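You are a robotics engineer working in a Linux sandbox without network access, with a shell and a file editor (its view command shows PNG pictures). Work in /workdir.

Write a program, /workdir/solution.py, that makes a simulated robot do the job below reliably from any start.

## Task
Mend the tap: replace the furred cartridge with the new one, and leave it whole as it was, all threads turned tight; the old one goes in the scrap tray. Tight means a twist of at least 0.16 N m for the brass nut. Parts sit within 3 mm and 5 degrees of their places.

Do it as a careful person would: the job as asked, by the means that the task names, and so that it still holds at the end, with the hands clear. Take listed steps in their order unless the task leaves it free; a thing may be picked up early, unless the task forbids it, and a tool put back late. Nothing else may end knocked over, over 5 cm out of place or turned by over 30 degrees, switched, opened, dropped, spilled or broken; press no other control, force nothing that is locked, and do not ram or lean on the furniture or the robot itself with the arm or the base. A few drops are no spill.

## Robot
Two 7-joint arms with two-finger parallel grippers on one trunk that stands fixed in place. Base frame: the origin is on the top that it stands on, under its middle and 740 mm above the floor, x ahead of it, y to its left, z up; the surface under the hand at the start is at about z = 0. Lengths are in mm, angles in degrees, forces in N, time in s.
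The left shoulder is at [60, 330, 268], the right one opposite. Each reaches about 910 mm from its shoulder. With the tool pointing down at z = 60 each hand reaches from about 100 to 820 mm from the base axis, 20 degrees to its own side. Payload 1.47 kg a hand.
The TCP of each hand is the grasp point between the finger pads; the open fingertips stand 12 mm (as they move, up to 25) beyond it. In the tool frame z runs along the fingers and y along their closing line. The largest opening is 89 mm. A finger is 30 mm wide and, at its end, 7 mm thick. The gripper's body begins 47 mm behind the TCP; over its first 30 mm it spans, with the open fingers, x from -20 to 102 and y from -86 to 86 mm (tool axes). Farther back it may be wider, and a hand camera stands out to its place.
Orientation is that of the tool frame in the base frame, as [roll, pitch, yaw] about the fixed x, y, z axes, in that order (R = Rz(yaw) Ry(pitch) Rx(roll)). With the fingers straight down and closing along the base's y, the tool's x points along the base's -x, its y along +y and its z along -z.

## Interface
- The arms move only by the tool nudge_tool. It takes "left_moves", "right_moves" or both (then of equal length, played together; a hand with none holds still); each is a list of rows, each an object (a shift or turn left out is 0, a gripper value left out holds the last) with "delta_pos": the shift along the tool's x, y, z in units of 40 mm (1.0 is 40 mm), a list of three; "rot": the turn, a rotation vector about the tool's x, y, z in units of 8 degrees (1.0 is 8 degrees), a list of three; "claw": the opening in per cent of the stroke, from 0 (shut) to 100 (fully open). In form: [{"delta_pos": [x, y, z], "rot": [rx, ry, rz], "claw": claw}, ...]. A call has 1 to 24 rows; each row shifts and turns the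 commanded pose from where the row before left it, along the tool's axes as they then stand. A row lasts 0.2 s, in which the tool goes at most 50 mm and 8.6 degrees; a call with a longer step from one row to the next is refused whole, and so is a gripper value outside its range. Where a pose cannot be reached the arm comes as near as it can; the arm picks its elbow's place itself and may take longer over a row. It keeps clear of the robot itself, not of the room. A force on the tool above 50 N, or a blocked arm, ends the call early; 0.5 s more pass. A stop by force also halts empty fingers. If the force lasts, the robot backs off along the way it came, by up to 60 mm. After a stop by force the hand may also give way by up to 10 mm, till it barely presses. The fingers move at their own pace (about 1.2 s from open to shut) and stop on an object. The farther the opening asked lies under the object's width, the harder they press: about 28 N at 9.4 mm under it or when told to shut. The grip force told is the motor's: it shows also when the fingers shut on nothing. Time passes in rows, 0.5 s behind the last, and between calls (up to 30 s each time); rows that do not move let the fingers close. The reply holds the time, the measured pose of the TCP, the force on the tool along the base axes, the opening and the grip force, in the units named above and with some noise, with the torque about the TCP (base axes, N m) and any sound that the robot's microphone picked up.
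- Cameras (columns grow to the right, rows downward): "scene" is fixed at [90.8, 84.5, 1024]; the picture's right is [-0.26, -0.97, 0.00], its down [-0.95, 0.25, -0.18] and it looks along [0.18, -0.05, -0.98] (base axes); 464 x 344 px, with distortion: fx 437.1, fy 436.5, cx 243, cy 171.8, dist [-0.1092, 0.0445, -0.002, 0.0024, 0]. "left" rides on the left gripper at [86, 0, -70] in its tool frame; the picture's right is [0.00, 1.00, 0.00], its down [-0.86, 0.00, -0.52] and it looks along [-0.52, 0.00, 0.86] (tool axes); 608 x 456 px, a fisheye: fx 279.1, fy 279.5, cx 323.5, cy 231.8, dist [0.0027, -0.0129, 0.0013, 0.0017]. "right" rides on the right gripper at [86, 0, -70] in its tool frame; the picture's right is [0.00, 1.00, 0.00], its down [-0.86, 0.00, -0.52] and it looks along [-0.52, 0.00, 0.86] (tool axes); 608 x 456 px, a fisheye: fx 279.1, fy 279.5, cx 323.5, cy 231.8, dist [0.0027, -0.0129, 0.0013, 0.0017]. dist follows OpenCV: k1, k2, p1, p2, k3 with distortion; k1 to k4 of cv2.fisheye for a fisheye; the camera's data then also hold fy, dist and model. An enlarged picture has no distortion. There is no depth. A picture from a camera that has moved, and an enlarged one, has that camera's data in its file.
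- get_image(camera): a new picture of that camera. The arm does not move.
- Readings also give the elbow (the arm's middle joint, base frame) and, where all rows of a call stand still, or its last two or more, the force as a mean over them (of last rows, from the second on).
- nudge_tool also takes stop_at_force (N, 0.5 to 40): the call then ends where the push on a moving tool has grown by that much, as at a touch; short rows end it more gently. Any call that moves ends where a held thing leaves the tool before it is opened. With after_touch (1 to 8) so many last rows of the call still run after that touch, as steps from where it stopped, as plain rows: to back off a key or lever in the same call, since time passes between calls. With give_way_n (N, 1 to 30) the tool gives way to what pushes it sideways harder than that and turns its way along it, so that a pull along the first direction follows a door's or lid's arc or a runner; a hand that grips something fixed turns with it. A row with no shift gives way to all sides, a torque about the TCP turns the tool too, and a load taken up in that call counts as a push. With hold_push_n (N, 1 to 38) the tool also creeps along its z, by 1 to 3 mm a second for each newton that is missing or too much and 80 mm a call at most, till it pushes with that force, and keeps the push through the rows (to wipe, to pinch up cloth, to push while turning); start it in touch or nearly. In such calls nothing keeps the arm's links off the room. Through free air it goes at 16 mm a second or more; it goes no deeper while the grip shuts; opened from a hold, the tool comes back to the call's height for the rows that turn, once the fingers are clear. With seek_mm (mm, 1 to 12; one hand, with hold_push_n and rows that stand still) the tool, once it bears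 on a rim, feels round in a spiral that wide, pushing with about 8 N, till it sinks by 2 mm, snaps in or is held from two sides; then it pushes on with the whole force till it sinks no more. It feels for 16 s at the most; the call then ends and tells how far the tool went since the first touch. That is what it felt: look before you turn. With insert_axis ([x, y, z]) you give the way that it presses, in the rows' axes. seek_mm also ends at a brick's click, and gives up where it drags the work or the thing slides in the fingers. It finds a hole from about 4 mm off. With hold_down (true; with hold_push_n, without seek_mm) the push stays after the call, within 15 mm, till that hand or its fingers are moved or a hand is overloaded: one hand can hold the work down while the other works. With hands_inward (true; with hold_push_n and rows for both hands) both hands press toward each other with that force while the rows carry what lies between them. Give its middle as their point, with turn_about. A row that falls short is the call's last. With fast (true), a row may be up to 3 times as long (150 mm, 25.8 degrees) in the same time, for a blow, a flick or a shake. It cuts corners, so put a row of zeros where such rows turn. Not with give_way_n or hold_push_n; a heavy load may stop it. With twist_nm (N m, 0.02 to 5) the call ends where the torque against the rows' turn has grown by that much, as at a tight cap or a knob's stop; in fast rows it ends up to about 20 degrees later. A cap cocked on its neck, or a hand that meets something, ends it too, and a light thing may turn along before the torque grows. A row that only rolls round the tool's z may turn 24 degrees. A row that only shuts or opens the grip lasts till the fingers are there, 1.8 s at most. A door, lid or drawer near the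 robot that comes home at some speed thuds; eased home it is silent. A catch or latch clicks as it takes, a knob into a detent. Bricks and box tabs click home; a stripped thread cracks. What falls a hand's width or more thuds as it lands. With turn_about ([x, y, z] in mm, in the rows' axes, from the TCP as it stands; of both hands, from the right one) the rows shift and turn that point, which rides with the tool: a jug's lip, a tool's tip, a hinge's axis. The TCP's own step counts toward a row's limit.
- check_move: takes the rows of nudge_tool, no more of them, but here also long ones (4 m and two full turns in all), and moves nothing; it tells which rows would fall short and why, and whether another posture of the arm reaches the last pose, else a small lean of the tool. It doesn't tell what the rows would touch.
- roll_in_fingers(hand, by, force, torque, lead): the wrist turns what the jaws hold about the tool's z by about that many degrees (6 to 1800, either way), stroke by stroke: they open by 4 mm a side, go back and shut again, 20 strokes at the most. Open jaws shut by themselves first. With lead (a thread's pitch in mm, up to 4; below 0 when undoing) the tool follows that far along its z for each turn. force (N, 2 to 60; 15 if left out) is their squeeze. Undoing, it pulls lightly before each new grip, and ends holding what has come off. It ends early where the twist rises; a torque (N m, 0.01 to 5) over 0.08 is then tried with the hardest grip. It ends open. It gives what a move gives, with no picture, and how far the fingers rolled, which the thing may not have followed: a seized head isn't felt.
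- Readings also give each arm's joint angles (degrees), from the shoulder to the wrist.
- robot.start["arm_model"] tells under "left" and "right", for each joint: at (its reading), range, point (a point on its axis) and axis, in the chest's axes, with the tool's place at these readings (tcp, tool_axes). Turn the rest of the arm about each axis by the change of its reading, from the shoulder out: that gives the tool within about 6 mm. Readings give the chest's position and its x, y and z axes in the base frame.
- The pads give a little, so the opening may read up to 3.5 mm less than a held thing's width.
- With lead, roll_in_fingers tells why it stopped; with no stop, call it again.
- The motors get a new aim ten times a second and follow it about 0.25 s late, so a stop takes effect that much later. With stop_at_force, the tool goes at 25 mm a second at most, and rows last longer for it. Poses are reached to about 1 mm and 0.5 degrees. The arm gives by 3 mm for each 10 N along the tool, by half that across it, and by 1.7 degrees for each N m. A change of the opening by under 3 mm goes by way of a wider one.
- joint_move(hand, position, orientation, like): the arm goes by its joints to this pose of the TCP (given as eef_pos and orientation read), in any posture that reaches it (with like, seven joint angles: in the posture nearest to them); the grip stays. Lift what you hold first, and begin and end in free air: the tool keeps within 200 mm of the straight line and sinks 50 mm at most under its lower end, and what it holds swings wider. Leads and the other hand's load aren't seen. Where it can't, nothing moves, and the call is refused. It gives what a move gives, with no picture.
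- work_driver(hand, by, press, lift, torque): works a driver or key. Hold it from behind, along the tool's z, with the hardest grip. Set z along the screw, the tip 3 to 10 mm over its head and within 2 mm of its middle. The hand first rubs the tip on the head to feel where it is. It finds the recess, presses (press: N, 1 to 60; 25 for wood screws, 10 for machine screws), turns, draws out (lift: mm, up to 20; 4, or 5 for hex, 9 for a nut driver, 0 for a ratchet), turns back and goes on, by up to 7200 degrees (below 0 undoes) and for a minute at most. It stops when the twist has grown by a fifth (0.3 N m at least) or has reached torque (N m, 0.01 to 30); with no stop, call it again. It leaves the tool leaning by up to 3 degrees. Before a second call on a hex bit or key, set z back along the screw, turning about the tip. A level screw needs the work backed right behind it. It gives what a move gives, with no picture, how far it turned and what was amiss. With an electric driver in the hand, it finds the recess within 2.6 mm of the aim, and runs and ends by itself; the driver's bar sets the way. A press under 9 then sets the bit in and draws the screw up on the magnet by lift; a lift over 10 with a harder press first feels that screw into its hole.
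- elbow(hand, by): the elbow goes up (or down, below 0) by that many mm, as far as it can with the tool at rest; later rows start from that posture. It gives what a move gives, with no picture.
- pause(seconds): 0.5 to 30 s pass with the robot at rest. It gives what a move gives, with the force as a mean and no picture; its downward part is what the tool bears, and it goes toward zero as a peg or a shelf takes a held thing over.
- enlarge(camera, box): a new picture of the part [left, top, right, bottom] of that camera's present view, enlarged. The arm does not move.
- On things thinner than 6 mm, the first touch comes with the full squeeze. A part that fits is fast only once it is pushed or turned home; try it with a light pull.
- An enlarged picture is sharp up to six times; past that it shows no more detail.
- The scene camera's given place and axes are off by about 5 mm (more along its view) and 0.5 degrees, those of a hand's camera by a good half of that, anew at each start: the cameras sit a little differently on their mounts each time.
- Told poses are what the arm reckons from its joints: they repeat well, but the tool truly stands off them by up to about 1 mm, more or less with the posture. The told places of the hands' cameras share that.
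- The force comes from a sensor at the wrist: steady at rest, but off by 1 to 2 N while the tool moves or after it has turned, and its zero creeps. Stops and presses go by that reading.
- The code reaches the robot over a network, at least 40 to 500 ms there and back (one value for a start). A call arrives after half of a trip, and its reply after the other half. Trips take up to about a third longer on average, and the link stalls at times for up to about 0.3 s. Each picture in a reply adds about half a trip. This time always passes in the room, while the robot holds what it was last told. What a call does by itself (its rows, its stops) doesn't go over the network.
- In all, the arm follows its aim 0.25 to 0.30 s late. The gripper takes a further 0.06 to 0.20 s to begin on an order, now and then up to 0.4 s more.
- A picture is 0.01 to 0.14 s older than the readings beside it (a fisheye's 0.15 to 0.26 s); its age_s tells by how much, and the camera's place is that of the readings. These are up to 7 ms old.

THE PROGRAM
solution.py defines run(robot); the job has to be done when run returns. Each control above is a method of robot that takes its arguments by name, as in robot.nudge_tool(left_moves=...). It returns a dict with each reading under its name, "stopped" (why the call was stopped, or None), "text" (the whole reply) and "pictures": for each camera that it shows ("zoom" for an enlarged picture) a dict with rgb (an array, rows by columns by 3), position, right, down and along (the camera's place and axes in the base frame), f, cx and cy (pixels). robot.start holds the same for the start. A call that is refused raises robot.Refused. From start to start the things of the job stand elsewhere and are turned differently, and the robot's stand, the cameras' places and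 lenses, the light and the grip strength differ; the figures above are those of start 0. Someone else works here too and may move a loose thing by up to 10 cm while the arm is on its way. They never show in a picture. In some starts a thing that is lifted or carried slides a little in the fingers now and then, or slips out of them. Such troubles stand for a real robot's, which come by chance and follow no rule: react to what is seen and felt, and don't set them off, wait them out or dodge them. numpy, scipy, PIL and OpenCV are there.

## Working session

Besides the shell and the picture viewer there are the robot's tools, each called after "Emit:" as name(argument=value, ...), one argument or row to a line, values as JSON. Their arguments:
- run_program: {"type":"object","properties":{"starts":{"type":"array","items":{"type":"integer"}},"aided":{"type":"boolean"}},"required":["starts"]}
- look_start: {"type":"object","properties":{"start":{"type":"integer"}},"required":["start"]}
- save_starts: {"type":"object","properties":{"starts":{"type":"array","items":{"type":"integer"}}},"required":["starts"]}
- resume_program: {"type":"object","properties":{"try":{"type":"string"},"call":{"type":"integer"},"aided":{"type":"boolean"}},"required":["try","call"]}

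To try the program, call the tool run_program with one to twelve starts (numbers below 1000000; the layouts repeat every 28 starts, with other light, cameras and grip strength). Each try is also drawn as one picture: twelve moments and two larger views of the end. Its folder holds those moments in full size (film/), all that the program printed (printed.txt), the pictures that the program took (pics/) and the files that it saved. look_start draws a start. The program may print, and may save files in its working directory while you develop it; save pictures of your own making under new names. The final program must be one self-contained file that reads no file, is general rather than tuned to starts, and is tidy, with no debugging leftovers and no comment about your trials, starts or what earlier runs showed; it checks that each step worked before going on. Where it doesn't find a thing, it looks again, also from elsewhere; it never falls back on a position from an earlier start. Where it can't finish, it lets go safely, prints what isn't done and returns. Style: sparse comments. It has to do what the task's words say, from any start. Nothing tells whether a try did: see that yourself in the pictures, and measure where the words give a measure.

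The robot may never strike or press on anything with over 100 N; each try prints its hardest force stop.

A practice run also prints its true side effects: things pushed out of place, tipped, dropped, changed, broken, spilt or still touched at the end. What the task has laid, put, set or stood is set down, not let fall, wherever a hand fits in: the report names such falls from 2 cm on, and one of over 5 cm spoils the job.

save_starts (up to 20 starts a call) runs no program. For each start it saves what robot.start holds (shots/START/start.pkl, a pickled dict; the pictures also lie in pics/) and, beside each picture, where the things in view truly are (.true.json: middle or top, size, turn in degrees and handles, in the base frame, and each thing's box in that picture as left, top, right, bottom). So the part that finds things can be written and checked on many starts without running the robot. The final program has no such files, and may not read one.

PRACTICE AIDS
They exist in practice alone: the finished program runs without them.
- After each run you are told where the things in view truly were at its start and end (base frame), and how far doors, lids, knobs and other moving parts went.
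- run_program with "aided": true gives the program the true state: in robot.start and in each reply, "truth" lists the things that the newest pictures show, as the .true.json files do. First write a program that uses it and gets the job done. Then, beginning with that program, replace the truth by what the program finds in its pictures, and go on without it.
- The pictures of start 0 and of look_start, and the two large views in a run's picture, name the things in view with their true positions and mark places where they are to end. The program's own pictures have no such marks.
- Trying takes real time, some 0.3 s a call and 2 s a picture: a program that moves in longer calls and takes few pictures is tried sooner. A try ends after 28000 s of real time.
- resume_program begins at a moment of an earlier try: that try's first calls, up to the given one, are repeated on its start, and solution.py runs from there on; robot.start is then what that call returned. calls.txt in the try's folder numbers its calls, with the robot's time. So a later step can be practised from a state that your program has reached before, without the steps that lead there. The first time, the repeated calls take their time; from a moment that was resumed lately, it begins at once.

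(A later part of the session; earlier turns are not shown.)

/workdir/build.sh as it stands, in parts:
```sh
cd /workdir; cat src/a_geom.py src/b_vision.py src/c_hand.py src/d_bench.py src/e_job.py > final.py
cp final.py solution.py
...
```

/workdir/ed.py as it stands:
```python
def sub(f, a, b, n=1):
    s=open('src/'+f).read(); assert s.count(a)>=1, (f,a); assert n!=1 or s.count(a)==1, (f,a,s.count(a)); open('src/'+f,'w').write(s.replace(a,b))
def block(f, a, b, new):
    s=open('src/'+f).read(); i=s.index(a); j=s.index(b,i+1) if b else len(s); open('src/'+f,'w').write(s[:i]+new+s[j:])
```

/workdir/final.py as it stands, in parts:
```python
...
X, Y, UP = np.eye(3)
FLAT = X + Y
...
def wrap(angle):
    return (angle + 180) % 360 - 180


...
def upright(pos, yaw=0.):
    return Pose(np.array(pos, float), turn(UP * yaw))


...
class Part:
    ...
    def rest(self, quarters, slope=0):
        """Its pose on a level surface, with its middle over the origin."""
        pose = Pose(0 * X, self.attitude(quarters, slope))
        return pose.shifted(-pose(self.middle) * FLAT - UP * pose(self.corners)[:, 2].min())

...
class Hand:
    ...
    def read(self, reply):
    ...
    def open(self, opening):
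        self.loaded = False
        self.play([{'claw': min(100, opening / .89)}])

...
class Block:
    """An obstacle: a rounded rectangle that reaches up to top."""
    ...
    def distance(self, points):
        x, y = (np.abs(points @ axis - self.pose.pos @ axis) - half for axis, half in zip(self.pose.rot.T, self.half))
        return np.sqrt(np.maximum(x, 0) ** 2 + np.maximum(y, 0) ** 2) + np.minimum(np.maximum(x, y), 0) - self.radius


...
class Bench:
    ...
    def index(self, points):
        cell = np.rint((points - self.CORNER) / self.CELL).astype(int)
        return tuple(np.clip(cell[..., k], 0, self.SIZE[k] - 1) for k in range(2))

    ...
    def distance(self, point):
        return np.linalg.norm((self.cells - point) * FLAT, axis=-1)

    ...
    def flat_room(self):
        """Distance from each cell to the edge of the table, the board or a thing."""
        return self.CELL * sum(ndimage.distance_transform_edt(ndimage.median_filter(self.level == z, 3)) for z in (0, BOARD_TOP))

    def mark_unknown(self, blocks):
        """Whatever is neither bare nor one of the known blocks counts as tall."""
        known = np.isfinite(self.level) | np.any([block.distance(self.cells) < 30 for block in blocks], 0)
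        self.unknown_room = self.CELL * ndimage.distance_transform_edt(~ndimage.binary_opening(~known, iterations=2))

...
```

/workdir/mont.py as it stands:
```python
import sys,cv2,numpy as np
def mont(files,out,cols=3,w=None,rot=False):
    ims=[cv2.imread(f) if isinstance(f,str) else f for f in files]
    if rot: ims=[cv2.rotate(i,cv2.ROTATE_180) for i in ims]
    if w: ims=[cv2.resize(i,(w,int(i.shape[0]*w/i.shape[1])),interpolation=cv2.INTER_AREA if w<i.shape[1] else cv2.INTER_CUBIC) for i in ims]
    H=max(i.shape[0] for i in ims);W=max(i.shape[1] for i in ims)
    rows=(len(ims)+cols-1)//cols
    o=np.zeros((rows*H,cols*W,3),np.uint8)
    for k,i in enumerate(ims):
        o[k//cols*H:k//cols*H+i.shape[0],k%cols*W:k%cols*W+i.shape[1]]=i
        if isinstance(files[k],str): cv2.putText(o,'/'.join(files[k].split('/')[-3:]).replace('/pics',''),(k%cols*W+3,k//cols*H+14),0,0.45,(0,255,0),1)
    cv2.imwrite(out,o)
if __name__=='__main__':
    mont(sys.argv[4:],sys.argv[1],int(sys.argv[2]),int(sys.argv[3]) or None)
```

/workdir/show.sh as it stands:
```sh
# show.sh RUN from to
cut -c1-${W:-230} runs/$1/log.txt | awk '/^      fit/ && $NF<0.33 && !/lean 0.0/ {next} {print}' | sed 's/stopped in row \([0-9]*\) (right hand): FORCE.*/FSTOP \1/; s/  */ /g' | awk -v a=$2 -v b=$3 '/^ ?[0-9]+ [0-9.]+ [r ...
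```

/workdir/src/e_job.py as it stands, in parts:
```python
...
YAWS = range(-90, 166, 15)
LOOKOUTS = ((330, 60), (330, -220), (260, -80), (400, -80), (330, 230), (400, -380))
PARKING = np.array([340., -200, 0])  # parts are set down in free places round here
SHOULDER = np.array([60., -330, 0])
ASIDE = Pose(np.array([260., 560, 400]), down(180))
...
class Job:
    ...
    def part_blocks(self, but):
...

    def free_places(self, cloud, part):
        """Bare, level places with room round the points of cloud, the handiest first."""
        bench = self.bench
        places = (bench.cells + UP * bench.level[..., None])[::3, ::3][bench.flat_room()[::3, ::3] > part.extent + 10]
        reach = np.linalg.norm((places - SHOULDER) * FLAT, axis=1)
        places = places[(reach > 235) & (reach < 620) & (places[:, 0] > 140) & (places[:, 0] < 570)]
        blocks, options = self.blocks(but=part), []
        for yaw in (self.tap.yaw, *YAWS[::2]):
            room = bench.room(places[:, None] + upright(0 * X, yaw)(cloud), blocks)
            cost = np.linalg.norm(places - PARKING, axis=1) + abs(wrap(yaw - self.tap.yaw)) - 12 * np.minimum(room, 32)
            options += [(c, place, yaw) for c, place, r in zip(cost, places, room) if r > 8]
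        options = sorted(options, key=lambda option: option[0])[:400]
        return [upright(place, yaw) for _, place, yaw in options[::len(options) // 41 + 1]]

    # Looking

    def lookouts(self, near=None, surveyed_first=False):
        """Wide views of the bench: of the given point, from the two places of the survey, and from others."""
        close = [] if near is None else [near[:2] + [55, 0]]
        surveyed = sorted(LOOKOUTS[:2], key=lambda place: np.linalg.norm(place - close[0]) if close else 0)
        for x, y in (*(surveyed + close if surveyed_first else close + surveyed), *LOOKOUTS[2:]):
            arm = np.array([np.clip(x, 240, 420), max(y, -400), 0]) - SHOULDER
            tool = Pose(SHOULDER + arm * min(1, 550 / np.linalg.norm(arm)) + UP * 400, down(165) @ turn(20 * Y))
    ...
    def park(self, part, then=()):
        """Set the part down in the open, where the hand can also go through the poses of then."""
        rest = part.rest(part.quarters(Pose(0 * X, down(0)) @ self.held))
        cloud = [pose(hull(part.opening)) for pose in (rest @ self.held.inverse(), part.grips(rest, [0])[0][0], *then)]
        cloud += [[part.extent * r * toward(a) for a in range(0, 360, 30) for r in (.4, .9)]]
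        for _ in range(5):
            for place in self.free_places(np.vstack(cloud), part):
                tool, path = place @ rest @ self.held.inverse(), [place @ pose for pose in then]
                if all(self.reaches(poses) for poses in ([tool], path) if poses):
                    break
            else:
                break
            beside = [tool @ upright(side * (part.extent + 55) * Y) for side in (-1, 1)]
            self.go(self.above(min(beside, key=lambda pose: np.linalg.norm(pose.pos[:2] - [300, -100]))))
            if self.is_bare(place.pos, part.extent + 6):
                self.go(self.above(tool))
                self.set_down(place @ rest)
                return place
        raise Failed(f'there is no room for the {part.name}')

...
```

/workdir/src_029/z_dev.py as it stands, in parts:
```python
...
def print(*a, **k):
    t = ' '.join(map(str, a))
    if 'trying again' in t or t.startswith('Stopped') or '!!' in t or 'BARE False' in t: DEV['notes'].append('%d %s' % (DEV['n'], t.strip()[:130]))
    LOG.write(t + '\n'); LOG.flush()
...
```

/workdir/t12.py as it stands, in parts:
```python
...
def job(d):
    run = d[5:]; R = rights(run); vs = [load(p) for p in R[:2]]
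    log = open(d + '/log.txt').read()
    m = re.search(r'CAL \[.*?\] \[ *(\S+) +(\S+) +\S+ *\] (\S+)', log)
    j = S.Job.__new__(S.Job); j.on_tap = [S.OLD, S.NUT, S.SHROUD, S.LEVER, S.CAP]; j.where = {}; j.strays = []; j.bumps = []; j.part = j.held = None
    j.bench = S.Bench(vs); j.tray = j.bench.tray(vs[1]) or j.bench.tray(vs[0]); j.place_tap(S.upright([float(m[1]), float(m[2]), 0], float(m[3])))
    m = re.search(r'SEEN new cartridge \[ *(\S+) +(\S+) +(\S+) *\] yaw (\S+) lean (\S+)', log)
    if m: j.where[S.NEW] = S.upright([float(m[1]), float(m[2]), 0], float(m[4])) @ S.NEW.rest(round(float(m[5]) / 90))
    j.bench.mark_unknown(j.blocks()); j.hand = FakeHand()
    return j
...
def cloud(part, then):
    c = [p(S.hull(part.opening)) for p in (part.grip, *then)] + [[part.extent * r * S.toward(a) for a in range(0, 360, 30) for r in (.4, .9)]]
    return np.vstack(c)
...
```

```bash
cd /workdir && W=250 sh show.sh 030_start114 190 223 | cut -c1-220; echo; W=250 sh show.sh 030_start123 117 146 | cut -c1-220; grep -n joint_move runs/030_start1{12,14,17,22,23}/calls.txt | cut -c1-260; cat t10.py | head -20
```

```text
190 405.0 r [ 323. -162.6 195.7] e [ 13.67 -159.34 -50.18] yaw 116.5 lean 0.0 F [ 0.2 -0.2 -0.1] M [0.03 0.01 0.01] w 0.0 J7 -89 
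lever on 1: it slipped out of the fingers; trying again
## let_go cpu 39
191 406.9 r [ 323. -162.6 195.7] e [0. 0. 0.] yaw 116.5 lean 0.0 F [ 0.1 -0.1 0. ] M [0.01 0. 0.01] w 59.6 J7 -89 
192 408.5 r [ 323.7 -162. 245.4] e [0.7 0.6 0.1] yaw 116.5 lean 0.0 F [-0.1 0. -0.1] M [-0.01 -0.02 0.01] w 59.6 J7 -89 
## search lever cpu 39
193 411.4 r [ 329. -219.8 400.1] e [-1. 0.2 0.1] yaw 164.8 lean 19.6 F [-1.2 0.7 0.9] M [-0.09 -0.23 0.04] w 88.4 J7 -144 
 fit n=195 pos [ 288.15 -246.62 17.94] lean 90.3 yaw 78.1 match 0.53
 fit n=196 pos [ 288.29 -245.47 25.92] lean 90.3 yaw 78.4 match 0.51
 fit n=197 pos [ 369.76 -243.37 29.5 ] lean 93.7 yaw 6.9 match 0.43
 check: right hand would fall short: row 2 (row 2: the arm would meet the robot's body; short by 41.0 mm and 0.0 degrees; another posture of the arm
 check: right hand would fall short: row 2 (row 2: the arm would meet the robot's body; short by 43.0 mm and 0.0 degrees; another posture of the arm
201 450.5 r [ 301.2 -202.8 224.5] e [12.56 -9.52 85.52] yaw -16.6 lean 25.5 F [ 1.2 -1.7 -0.2] M [0.21 0.15 0.1 ] w 35.6 J7 5 
202 454.3 r [ 288.5 -193.9 139. ] e [-0.14 -0.62 0.02] yaw -101.8 lean 6.7 F [ 0.2 -0.4 -0.1] M [0.06 0.01 0.01] w 35.6 J7 90 
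 fit n=203 pos [ 287.45 -246.89 21.29] lean 89.6 yaw 77.4 match 0.47
 fit n=203 pos [ 287.59 -247.75 29.69] lean 89.2 yaw 77.1 match 0.53
 fit n=203 pos [ 268.92 -243.51 29.14] lean 88.8 yaw 74.0 match 0.54
 fit n=203 pos [ 287.64 -247.73 29.54] lean 89.3 yaw 77.3 match 0.58
 SEEN lever [ 285.1 -213.41 37.36] yaw 77.3 lean 89.3 true [286.0, -213.0, 25.0] yaw -102.0 tilt 90 @454
## take lever cpu 76
204 460.0 r [ 280.8 -235.7 138.6] e [-0.64 0.14 -0.39] yaw -102.2 lean 6.8 F [ 0.4 -0.6 -0.5] M [ 0.08 0.05 -0.01] w 35.6 J7 93 
205 464.9 r [ 277.3 -246.2 49.7] e [-0.72 -0.13 0.04] yaw -102.2 lean 6.8 F [-0.1 -0.1 0.4] M [ 0.02 -0.01 0. ] w 35.6 J7 104 
206 466.3 r [ 277.3 -246.2 49.7] e [-0.54 -0.09 0.03] yaw -102.2 lean 6.8 F [-0.1 0. 0.4] M [ 0. -0.04 0. ] w 20.0 J7 104 
## turn_over lever cpu 76
207 471.1 r [368.8 -36.1 385.4] e [-0.52 -0.09 -0.27] yaw -89.8 lean 20.0 F [ 0.3 -0.1 -1.4] M [-0.01 0.05 -0.01] w 20.0 J7 123 
 fit n=208 pos [378.33 -39.56 362.44] lean 90.3 yaw 90.2 match 0.52
 fit n=208 pos [378.71 -40.27 365.17] lean 90.3 yaw 89.7 match 0.56
 HELD lever True [ -3.08 -10.09 20.29] [ 38.59 -103.56 103.4 ] true [369.0, -8.0, 353.0] yaw -90.0 tilt 91 @471
209 473.8 l [259.6 560. 400.3] e [-0.1 -0.2 0.1] yaw -179.8 lean 0.1 F [-0.4 -0.4 -1.2] M [ 0.04 -0.06 0.01] w 50.0 J7 -165 
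210 476.0 l [259.7 559.6 470. ] e [ 0.12 -0.84 -0.2 ] yaw -179.8 lean 0.1 F [ 0. -0.5 -1.2] M [0.06 0.01 0.01] w 50.0 J7 -163 
211 477.2 l [260.3 559.8 400.1] e [ 0.66 -0.22 -70. ] yaw -179.8 lean 0.1 F [-0.3 -0.2 -0.8] M [ 0.02 -0.03 0.01] w 50.0 J7 -166 
Stopped: it found no way there; nothing moved. Not done: lever on 1, lever off 2, lever on 2
## let_go cpu 77
## park lever cpu 77
213 483.3 r [ 445.4 -316.9 146.7] e [-0.58 0.59 -0.63] yaw -63.3 lean 40.9 F [ 0.2 -0.3 0.6] M [-0.13 -0.06 0.01] w 20.0 J7 37 
 BARE True (array([ 324., -324., 0.]), 62.738192604276705)
215 486.2 r [ 346.6 -367.9 146.9] e [ 0.24 0.23 -0.43] yaw -63.3 lean 40.9 F [ 0. -0.4 0.5] M [-0.1 -0.09 -0.02] w 20.0 J7 25 
 fit n=216 pos [ 346.62 -347.84 133. ] lean 90.2 yaw 117.2 match 0.53
 fit n=216 pos [ 346.57 -347.8 132.99] lean 90.2 yaw 117.2 match 0.52
 fit n=216 pos [ 346.7 -347.95 133.02] lean 90.2 yaw 117.1 match 0.53
 fit n=216 pos [ 346.59 -347.81 132.99] lean 90.2 yaw 117.2 match 0.52
 fit n=216 pos [ 346.07 -346.98 133.48] lean 89.9 yaw 117.3 match 0.49
 fit n=216 pos [ 346.07 -347. 133.5 ] lean 90.0 yaw 117.3 match 0.50
 fit n=216 pos [ 345.88 -346.93 133.47] lean 89.9 yaw 117.8 match 0.49
 fit n=216 pos [ 345.95 -346.9 133.46] lean 89.9 yaw 117.4 match 0.58
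 HELD lever True [-5.12 -9.58 22.15] [ 4.09 -124.53 125.1 ] true [328.0, -331.0, 155.0] yaw -63.0 tilt 90 @486
217 493.0 r [ 342.8 -360.2 56. ] e [ 0.19 -0.2 0.34] yaw -63.4 lean 4.3 F [ 0.4 -0.1 -2. ] M [0.01 0.06 0.01] w 20.0 J7 39 
218 495.9 r [ 343. -360.1 41.6] e [ 0.39 -0.1 11.94] yaw -63.4 lean 4.4 F [-0.1 -0.1 0.2] M [ 0.01 -0.01 0. ] w 20.0 J7 40 FSTOP 11
219 497.1 r [ 343. -360.1 41.6] e [0. 0. 0.] yaw -63.4 lean 4.4 F [-0.1 0. -0.1] M [ 0. -0.02 0.01] w 35.6 J7 40 
220 498.4 r [ 343. -360.1 41.6] e [0. 0. 0.] yaw -63.4 lean 4.4 F [ 0. 0. -0.1] M [-0.01 0. 0.01] w 59.6 J7 40 
221 501.6 r [ 341.1 -360. 245.5] e [-1.9 0.1 -0.91] yaw -63.4 lean 4.4 F [0. 0. 0.] M [0.01 0. 0. ] w 59.6 J7 40 
222 503.2 r [ 341.5 -360.1 337. ] e [ 0.4 -0.1 0.59] yaw -63.4 lean 4.4 F [ 0.1 -0.1 -0.2] M [ 0.01 0.02 -0.01] w 59.6 J7 41 

117 224.9 r [ 352.4 -210.6 179.6] e [-51.25 161.05 41.66] yaw 103.8 lean 0.2 F [-0.1 0.3 -0.1] M [-0.04 -0.01 0. ] w 0.0 J7 -59 
lever off 1: it slipped out of the fingers; trying again
## let_go cpu 24
118 226.7 r [ 352.4 -210.7 179.5] e [ 0. -0.1 -0.1] yaw 103.8 lean 0.2 F [0.2 0.2 0.1] M [-0.04 0.04 0.01] w 60.5 J7 -59 
119 228.5 r [ 352.7 -211.3 245.1] e [ 0.3 -0.7 -0.3] yaw 103.8 lean 0.2 F [ 0. -0.2 -0.1] M [ 0.03 -0.01 0. ] w 60.5 J7 -60 
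## search lever cpu 24
120 231.8 r [ 329.5 -219.9 400.4] e [-0.5 0.1 0.4] yaw 164.8 lean 19.8 F [-0.1 -0.1 -0.1] M [ 0.03 0. -0.01] w 88.7 J7 -115 
 fit n=122 pos [ 383.31 -121.29 28.49] lean 90.1 yaw -87.4 match 0.55
124 244.5 r [ 374.9 -170.4 139.5] e [-0.53 0.28 0.11] yaw 92.7 lean 9.0 F [-0.1 -0.1 0. ] M [ 0.01 -0.02 0. ] w 36.0 J7 -45 
 fit n=125 pos [ 383.26 -122.05 29.33] lean 89.3 yaw -87.4 match 0.65
 fit n=125 pos [ 383.25 -121.99 29.6 ] lean 89.3 yaw -87.4 match 0.65
 fit n=125 pos [ 355.25 -123.77 26.03] lean 90.9 yaw -87.1 match 0.33
 fit n=125 pos [ 383.24 -121.95 29.8 ] lean 89.2 yaw -87.4 match 0.65
 SEEN lever [ 374.65 -153.17 43.86] yaw -87.4 lean 89.2 true [375.0, -151.0, 46.0] yaw 93.0 tilt 90 @244
## take lever cpu 37
126 250.2 r [ 374.1 -110.5 139.8] e [-0.15 0.7 0.37] yaw 92.5 lean 4.2 F [0.1 0. 0.1] M [-0.01 0.01 0. ] w 36.0 J7 -47 
127 254.9 r [ 373.2 -117.8 48.6] e [-0.14 0.23 -0.86] yaw 92.5 lean 4.2 F [-0.1 -0.1 0. ] M [ 0.01 -0.01 0. ] w 36.0 J7 -57 
128 256.3 r [ 373.3 -117.7 48.6] e [-0. 0.27 -0.64] yaw 92.5 lean 4.2 F [-0.1 0.2 0.1] M [ 0. -0.03 0.01] w 20.1 J7 -57 
## turn_over lever cpu 37
129 261.8 r [369.9 -46.9 354.4] e [ -0.11 -10.5 -30.53] yaw -64.5 lean 19.6 F [-0.2 0. -0.8] M [ 0. -0.04 0.02] w 20.1 J7 116 
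130 264.0 r [369.8 -36.9 384.2] e [-0.21 -0.5 -0.73] yaw -89.5 lean 20.2 F [-0.1 0.3 -1.2] M [-0.06 0. 0. ] w 20.1 J7 138 
 fit n=131 pos [360.3 -41.21 364.25] lean 90.5 yaw 90.1 match 0.48
 fit n=131 pos [360.02 -40.99 363.77] lean 90.3 yaw 89.9 match 0.48
 fit n=131 pos [360.19 -41.78 363.25] lean 90.2 yaw 90.1 match 0.46
 fit n=131 pos [360.15 -41.46 364.65] lean 90.8 yaw 90.0 match 0.52
 fit n=131 pos [360.24 -41.02 363.59] lean 90.7 yaw 91.9 match 0.52
 fit n=131 pos [360.2 -41.38 364.54] lean 90.7 yaw 90.0 match 0.52
 fit n=131 pos [359.93 -41.56 364.72] lean 90.3 yaw 91.2 match 0.52
 fit n=131 pos [360.24 -41.45 364.65] lean 90.5 yaw 90.1 match 0.52
 fit n=131 pos [359.92 -41.61 364.78] lean 90.3 yaw 91.9 match 0.51
 HELD lever True [-3.41 9.44 19.42] [ -18.15 -117.67 -116.83] true [369.0, -7.0, 368.0] yaw -90.0 tilt 91 @264
132 269.9 l [260. 560. 399.9] e [ 0. -0.2 -0.1] yaw -180.0 lean 0.1 F [-0.3 0.4 -0.2] M [-0.06 -0.04 -0.01] w 50.0 J7 -164 
133 272.1 l [259.5 560.1 469.8] e [-0.5 -0.1 -0.2] yaw -180.0 lean 0.1 F [-0.3 0.5 0. ] M [-0.09 -0.04 -0.01] w 50.0 J7 -162 
134 273.2 l [259.4 560.2 400.1] e [ -0.43 0.03 -69.83] yaw -180.0 lean 0.1 F [-0.1 0.3 0.3] M [-0.05 -0.01 -0.01] w 50.0 J7 -165 
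Stopped: it found no way there; nothing moved. Not done: lever off 1, lever on 1, lever off 2, lever on 2
## let_go cpu 41
## park lever cpu 41
136 278.2 r [ 417. -382. 150.8] e [ 0.3 0.28 -0.69] yaw -59.2 lean 17.8 F [ 0.1 0. -0.7] M [-0.03 0.01 0.01] w 20.1 J7 57 
 BARE True (array([ 492., -288., 0.]), 62.738192604276705)
138 281.0 r [ 513.3 -325.4 151.4] e [ 0.31 0.2 -0.09] yaw -59.2 lean 17.8 F [ 0.1 0. -0.9] M [-0.01 0. 0. ] w 20.1 J7 65 
 fit n=139 pos [ 500.32 -322.49 133.25] lean 90.0 yaw 119.9 match 0.49
 fit n=139 pos [ 500.58 -323.24 133.5 ] lean 90.0 yaw 120.7 match 0.56
 HELD lever True [-3.26 9.6 19.4 ] [ -30.78 -110.22 -108.9 ] true [496.0, -296.0, 157.0] yaw -59.0 tilt 90 @281
140 286.6 r [ 514.3 -328.6 48.5] e [-0.56 0.2 -0.48] yaw -59.7 lean 31.5 F [ 0. -0.1 -0.9] M [-0.01 0. 0. ] w 20.1 J7 63 
141 289.2 r [ 514.3 -328.7 36.5] e [-0.56 0.1 13.52] yaw -59.8 lean 31.5 F [-0.1 0.1 0.4] M [-0.03 0.02 0. ] w 20.1 J7 63 FSTOP 10
142 290.5 r [ 514.3 -328.7 36.4] e [ 0. 0. -0.1] yaw -59.8 lean 31.5 F [0.2 0. 0. ] M [0. 0.03 0.02] w 35.7 J7 63 
143 291.7 r [ 514.3 -328.7 36.4] e [ 0. 0. -0.1] yaw -59.8 lean 31.5 F [ 0.2 -0.2 0. ] M [0.01 0.02 0.01] w 59.5 J7 63 
144 295.1 r [ 514. -328.5 249.9] e [-0.3 0.2 0.26] yaw -59.8 lean 31.5 F [ 0. 0.2 -0.2] M [0. 0. 0.] w 59.5 J7 65 
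145 296.8 r [ 513.6 -328.5 339.5] e [-0.4 0. -0.14] yaw -59.8 lean 31.4 F [ 0.1 -0.1 -0.3] M [0.02 0.02 0. ] w 59.5 J7 68 
runs/030_start112/calls.txt:94:94 216.8 s joint_move
runs/030_start112/calls.txt:106:106 244.2 s joint_move
runs/030_start114/calls.txt:64:64 130.9 s joint_move
runs/030_start114/calls.txt:76:76 157.2 s joint_move
runs/030_start114/calls.txt:145:145 308.9 s joint_move
runs/030_start114/calls.txt:157:157 335.4 s joint_move
runs/030_start114/calls.txt:211:211 477.2 s joint_move
runs/030_start117/calls.txt:90:90 251.2 s joint_move
runs/030_start117/calls.txt:102:102 286.1 s joint_move
runs/030_start117/calls.txt:196:196 525.3 s joint_move
runs/030_start117/calls.txt:208:208 556.1 s joint_move
runs/030_start117/calls.txt:261:261 736.3 s joint_move
runs/030_start117/calls.txt:273:273 767.8 s joint_move
runs/030_start117/calls.txt:354:354 991.6 s joint_move
runs/030_start117/calls.txt:366:366 1022.2 s joint_move
runs/030_start122/calls.txt:146:146 354.2 s joint_move
runs/030_start122/calls.txt:158:158 381.8 s joint_move
runs/030_start123/calls.txt:134:134 273.2 s joint_move
import sys, json, glob, numpy as np, cv2, importlib
import final as S
from mont import mont
def load(p):
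    d = json.load(open(p + '.json')); d['rgb'] = cv2.imread(p + '.png')[..., ::-1]; return S.View(d, np.zeros(6))
def rights(run): return [f[:-4] for f in sorted(glob.glob(f'runs/{run}/pics/*_right.png'))][1:]
def paint(b, v):
    lv = b.bare(v); px = v.project(b.cells + S.UP * 4)
    rgb = np.stack([v.sample(v.rgb[..., k].astype(float), px) for k in (2, 1, 0)], -1)
    o = rgb.copy(); o[np.isnan(lv)] = o[np.isnan(lv)] * .4 + np.array([150, 0, 150]); o[b.tinted(v, 'yellow', 4)] = (0, 255, 0)
    return cv2.resize(o[::-1, ::-1].astype(np.uint8), None, fx=1.5, fy=1.5, interpolation=cv2.INTER_NEAREST)
if __name__ == '__main__':
    run = sys.argv[1]; R = rights(run); b = S.Bench([load(p) for p in R[:2]]); print('board', b.board, 'wood', b.wood)
    ims = []
    for p in R[:2] + [f'runs/{run}/pics/{n}_right' for n in sys.argv[2:]]:
        v = load(p); ims.append(paint(b, v))
    mont(ims, 'v/a.png', 3)
    for n, pt in (('073', (432, -240)), ('150', (264, -468)), ('006', (400, -400))):
        if run != '027_start57': break
        v = load(f'runs/{run}/pics/{n}_right'); m = b.distance(np.array([*pt, 0])) < 60
```

```bash
cd /workdir && ls runs/030_start119/pics | sed -n '60,200p' | grep png | tr '\n' ' '; cat mont.py; for s in 112 113 114 115 116 117 118 119 120 121 122 123; do ls runs/030_start$s/pics/*_scene.png | head -1; done > /tmp/l.txt; ls runs/028_start*/pics/000_scene.png | wc -l; python3 mont.py v/a.png 4 460 $(cat /tmp/l.txt)
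```

```text
124_zoom.png 128_zoom.png 138_zoom.png 149_zoom.png 158_zoom.png 166_zoom.png 174_zoom.png 183_right.png 185_zoom.png 192_zoom.png 198_zoom.png 199_zoom.png 207_zoom.png 210_zoom.png 224_right.png 225_zoom.png 228_zoom.png 235_zoom.png 243_zoom.png 253_right.png 256_right.png 259_right.png 262_right.png 266_right.png 269_right.png 272_right.png import sys,cv2,numpy as np
def mont(files,out,cols=3,w=None,rot=False):
    ims=[cv2.imread(f) if isinstance(f,str) else f for f in files]
    if rot: ims=[cv2.rotate(i,cv2.ROTATE_180) for i in ims]
    if w: ims=[cv2.resize(i,(w,int(i.shape[0]*w/i.shape[1])),interpolation=cv2.INTER_AREA if w<i.shape[1] else cv2.INTER_CUBIC) for i in ims]
    H=max(i.shape[0] for i in ims);W=max(i.shape[1] for i in ims)
    rows=(len(ims)+cols-1)//cols
    o=np.zeros((rows*H,cols*W,3),np.uint8)
    for k,i in enumerate(ims):
        o[k//cols*H:k//cols*H+i.shape[0],k%cols*W:k%cols*W+i.shape[1]]=i
        if isinstance(files[k],str): cv2.putText(o,'/'.join(files[k].split('/')[-3:]).replace('/pics',''),(k%cols*W+3,k//cols*H+14),0,0.45,(0,255,0),1)
    cv2.imwrite(out,o)
if __name__=='__main__':
    mont(sys.argv[4:],sys.argv[1],int(sys.argv[2]),int(sys.argv[3]) or None)
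12
```

View /workdir/v/a.png

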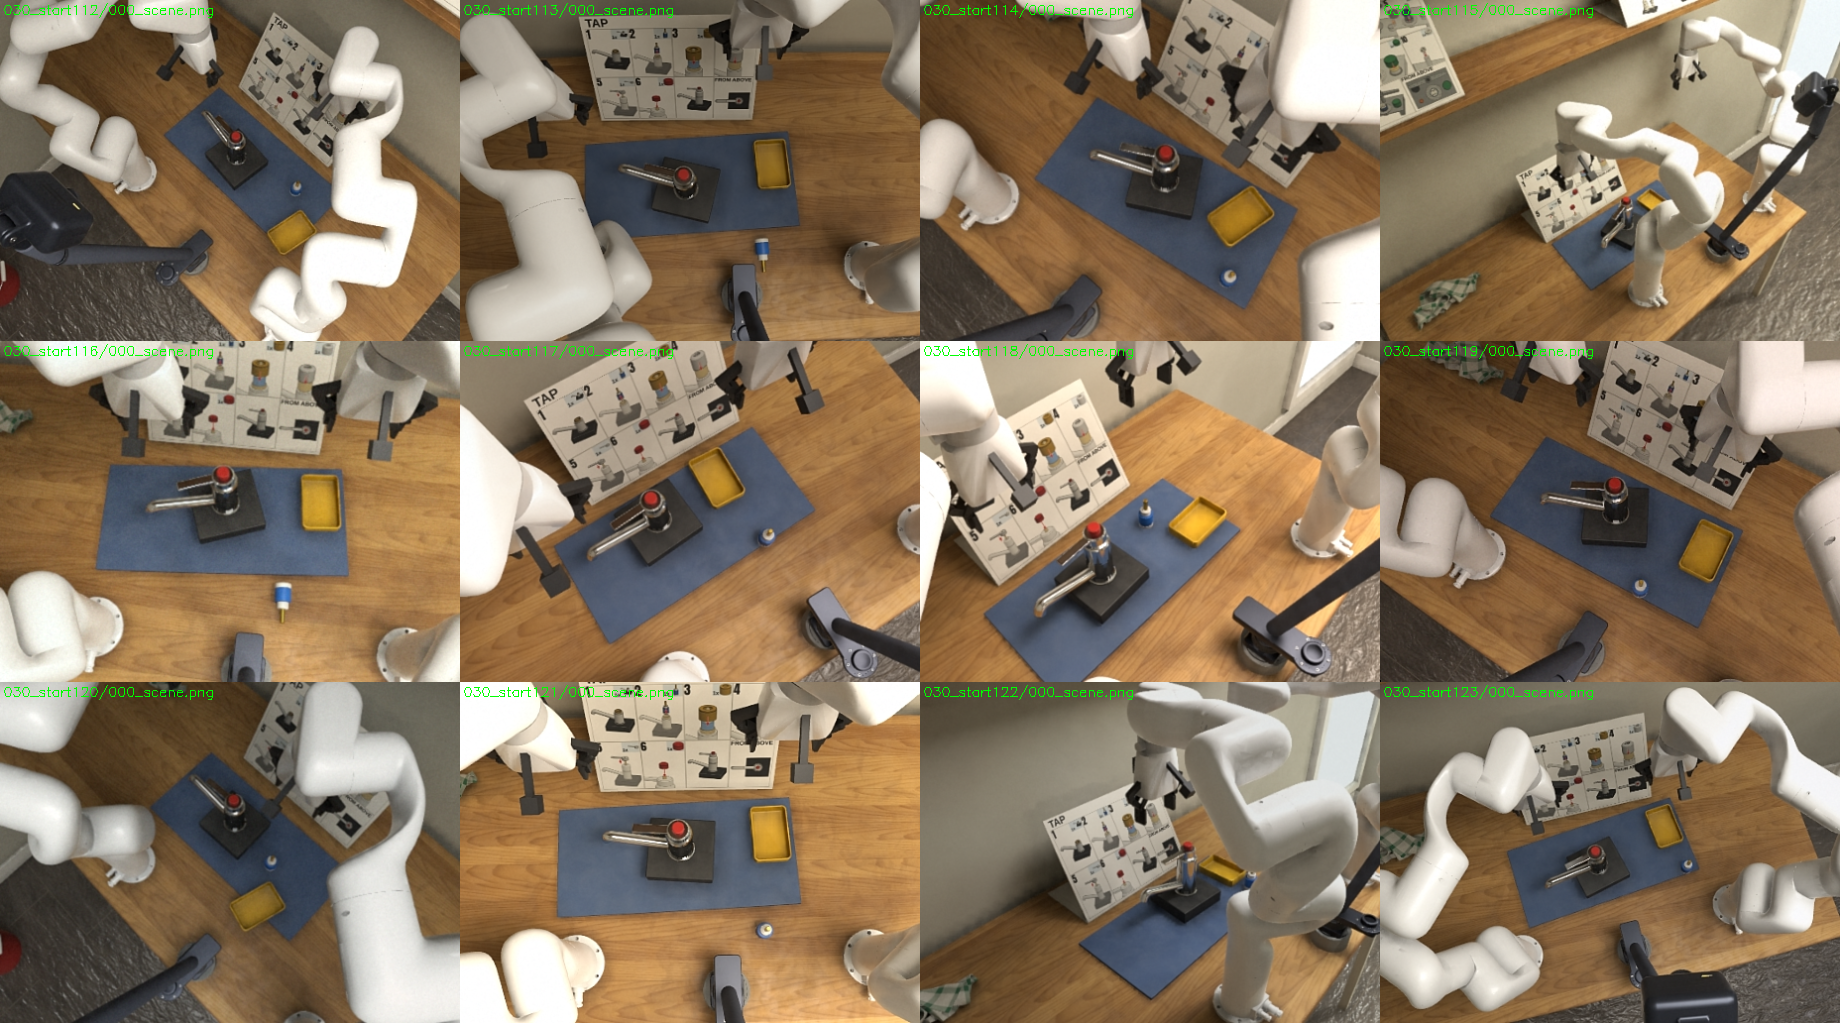

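```bash
cd /workdir && cat > e2.py <<'EOF'
from ed import *
sub('e_job.py', '''PARKING = np.array([340., -200, 0])  # parts are set down in free places round here
''', '')
block('e_job.py', '    def free_places(', '    # Looking', '''    def way_costs(self, start, ends, part):
        """Lengths of the straight ways; what leads over the tray or a loose part counts several times."""
        points = np.linspace(start * FLAT, ends * FLAT, 20)
        tray = Block(self.tray, (62, 40), 0, 0).distance(points) < part.extent + 25
        loose = np.any([block.distance(points) < part.extent for block in self.part_blocks(part)], 0)
        return np.linalg.norm(points[-1] - points[0], axis=-1) * (1 + 6 * tray + 1.5 * loose).mean(0)

    def free_places(self, cloud, part, start):
        """Bare, level places with room round the points of cloud, the handiest first."""
        bench = self.bench
        places = (bench.cells + UP * bench.level[..., None])[::3, ::3][bench.flat_room()[::3, ::3] > part.extent + 10]
        reach = np.linalg.norm((places - SHOULDER) * FLAT, axis=1)
        places = places[(reach > 235) & (reach < 620) & (places[:, 0] > 140) & (places[:, 0] < 570)]
        ways = self.way_costs(start, places, part) + self.way_costs(self.tap.pos, places, part)
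        blocks, options = self.blocks(but=part), []
        for yaw in (self.tap.yaw, *YAWS[::2]):
            room = bench.room(places[:, None] + upright(0 * X, yaw)(cloud), blocks)
            cost = ways / 2 + abs(wrap(yaw - self.tap.yaw)) - 12 * np.minimum(room, 32)
            options += [(c, place, yaw) for c, place, r in zip(cost, places, room) if r > 8]
        options = sorted(options, key=lambda option: option[0])[:400]
        return [upright(place, yaw) for _, place, yaw in options[::len(options) // 41 + 1]]

''')
sub('e_job.py', 'self.free_places(np.vstack(cloud), part)', 'self.free_places(np.vstack(cloud), part, self.hand.aim.pos)')
EOF
python3 e2.py && sh build.sh && cat > t22.py <<'EOF'
from t12 import *
ims=[]
for d in sorted(glob.glob('runs/030_*'))+['runs/021_start68','runs/021_start69']:
    try: j=job(d)
    except Exception as e: print(d,e); continue
    import pickle
    b=j.bench
    if S.NEW not in j.where:
        log=open(d+'/log.txt').read(); m=re.findall(r'fit n=\d+ pos \[ *(\S+) +(\S+) +(\S+) *\] lean (\S+) yaw (\S+) match', log.split('## search new')[1].split('##')[0])[0]
        j.where[S.NEW]=S.upright([float(m[0]),float(m[1]),float(m[2])]); b.mark_unknown(j.blocks())
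    out=[]
    for part in (S.CAP,S.LEVER,S.SHROUD,S.NUT):
        pl=j.free_places(cloud(part,[]),part,j.tap.pos)[0]; j.where[part]=pl@part.rest(0); out.append((pl.pos[:2].round().tolist(),round(pl.yaw-j.tap.yaw),round(float(j.way_costs(j.tap.pos,pl.pos,part)))))
    print(d,out)
    im = np.full((*b.SIZE, 3), 220, np.uint8); im[b.level == 8] = (200, 150, 100); im[b.unknown_room == 0] = (80, 80, 80)
    im[np.any([k.distance(b.cells) < 0 for k in j.blocks()], 0)] = (0, 0, 200)
    im=cv2.resize(im,None,fx=2,fy=2,interpolation=cv2.INTER_NEAREST)
    for part in (S.CAP,S.LEVER,S.SHROUD,S.NUT):
        a,e=b.index(j.tap.pos),b.index(j.where[part](part.middle)); cv2.line(im,(2*int(a[1]),2*int(a[0])),(2*int(e[1]),2*int(e[0])),(0,160,0))
    ims.append(im[::-1,::-1][60:,60:-40])
mont(ims,'v/a.png',4)
EOF
python3 t22.py
```

```text
1444 solution.py
runs/030_start112 [([144.0, 132.0], 0, 237), ([288.0, -36.0], 36, 298), ([156.0, 48.0], -24, 276), ([396.0, 0.0], 0, 246)]
runs/030_start113 [([192.0, -12.0], -16, 222), ([552.0, -180.0], 74, 1441), ([360.0, 12.0], 44, 245), ([240.0, 0.0], -46, 225)]
runs/030_start114 [([228.0, -96.0], 3, 244), ([360.0, -312.0], -27, 1865), ([360.0, 204.0], -57, 263), ([252.0, 252.0], 0, 315)]
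runs/030_start115 [([156.0, 144.0], 0, 229), ([564.0, -60.0], 41, 1400), ([516.0, -156.0], 0, 1522), ([144.0, 216.0], -139, 252)]
runs/030_start116 [([180.0, 72.0], 0, 238), ([564.0, -252.0], 41, 1719), ([144.0, 144.0], 0, 317), ([264.0, -60.0], -109, 252)]
runs/030_start117 [([192.0, 144.0], 0, 259), ([144.0, 216.0], -125, 366), ([276.0, 84.0], -35, 254), ([252.0, 252.0], 55, 225)]
runs/030_start118 [([180.0, 108.0], 0, 229), ([144.0, 204.0], -122, 362), ([156.0, 36.0], -32, 293), ([252.0, -36.0], 0, 257)]
runs/030_start119 [([360.0, -36.0], 3, 211), ([552.0, -264.0], 33, 1792), ([240.0, -36.0], -87, 290), ([564.0, -180.0], -207, 583)]
runs/030_start120 [([168.0, 144.0], 0, 243), ([540.0, -228.0], 0, 610), ([156.0, 216.0], -122, 278), ([420.0, -96.0], 58, 394)]
runs/030_start121 [([144.0, 96.0], 0, 228), ([564.0, -228.0], -176, 1515), ([228.0, -36.0], -26, 245), ([240.0, 240.0], 64, 248)]
runs/030_start122 [([240.0, 24.0], 0, 251), ([144.0, 132.0], 0, 360), ([264.0, 252.0], 35, 256), ([252.0, 120.0], 65, 217)]
runs/030_start123 [([204.0, -108.0], 0, 229), ([324.0, 228.0], -44, 320), ([348.0, -84.0], -44, 252), ([264.0, -96.0], 46, 225)]
runs/021_start68 [([192.0, 132.0], 0, 246), ([288.0, 240.0], 62, 293), ([156.0, 60.0], -28, 309), ([180.0, 228.0], -88, 317)]
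runs/021_start69 [([168.0, 144.0], 57, 219), ([216.0, 216.0], 57, 294), ([552.0, -288.0], 0, 603), ([204.0, -36.0], -3, 315)]
```

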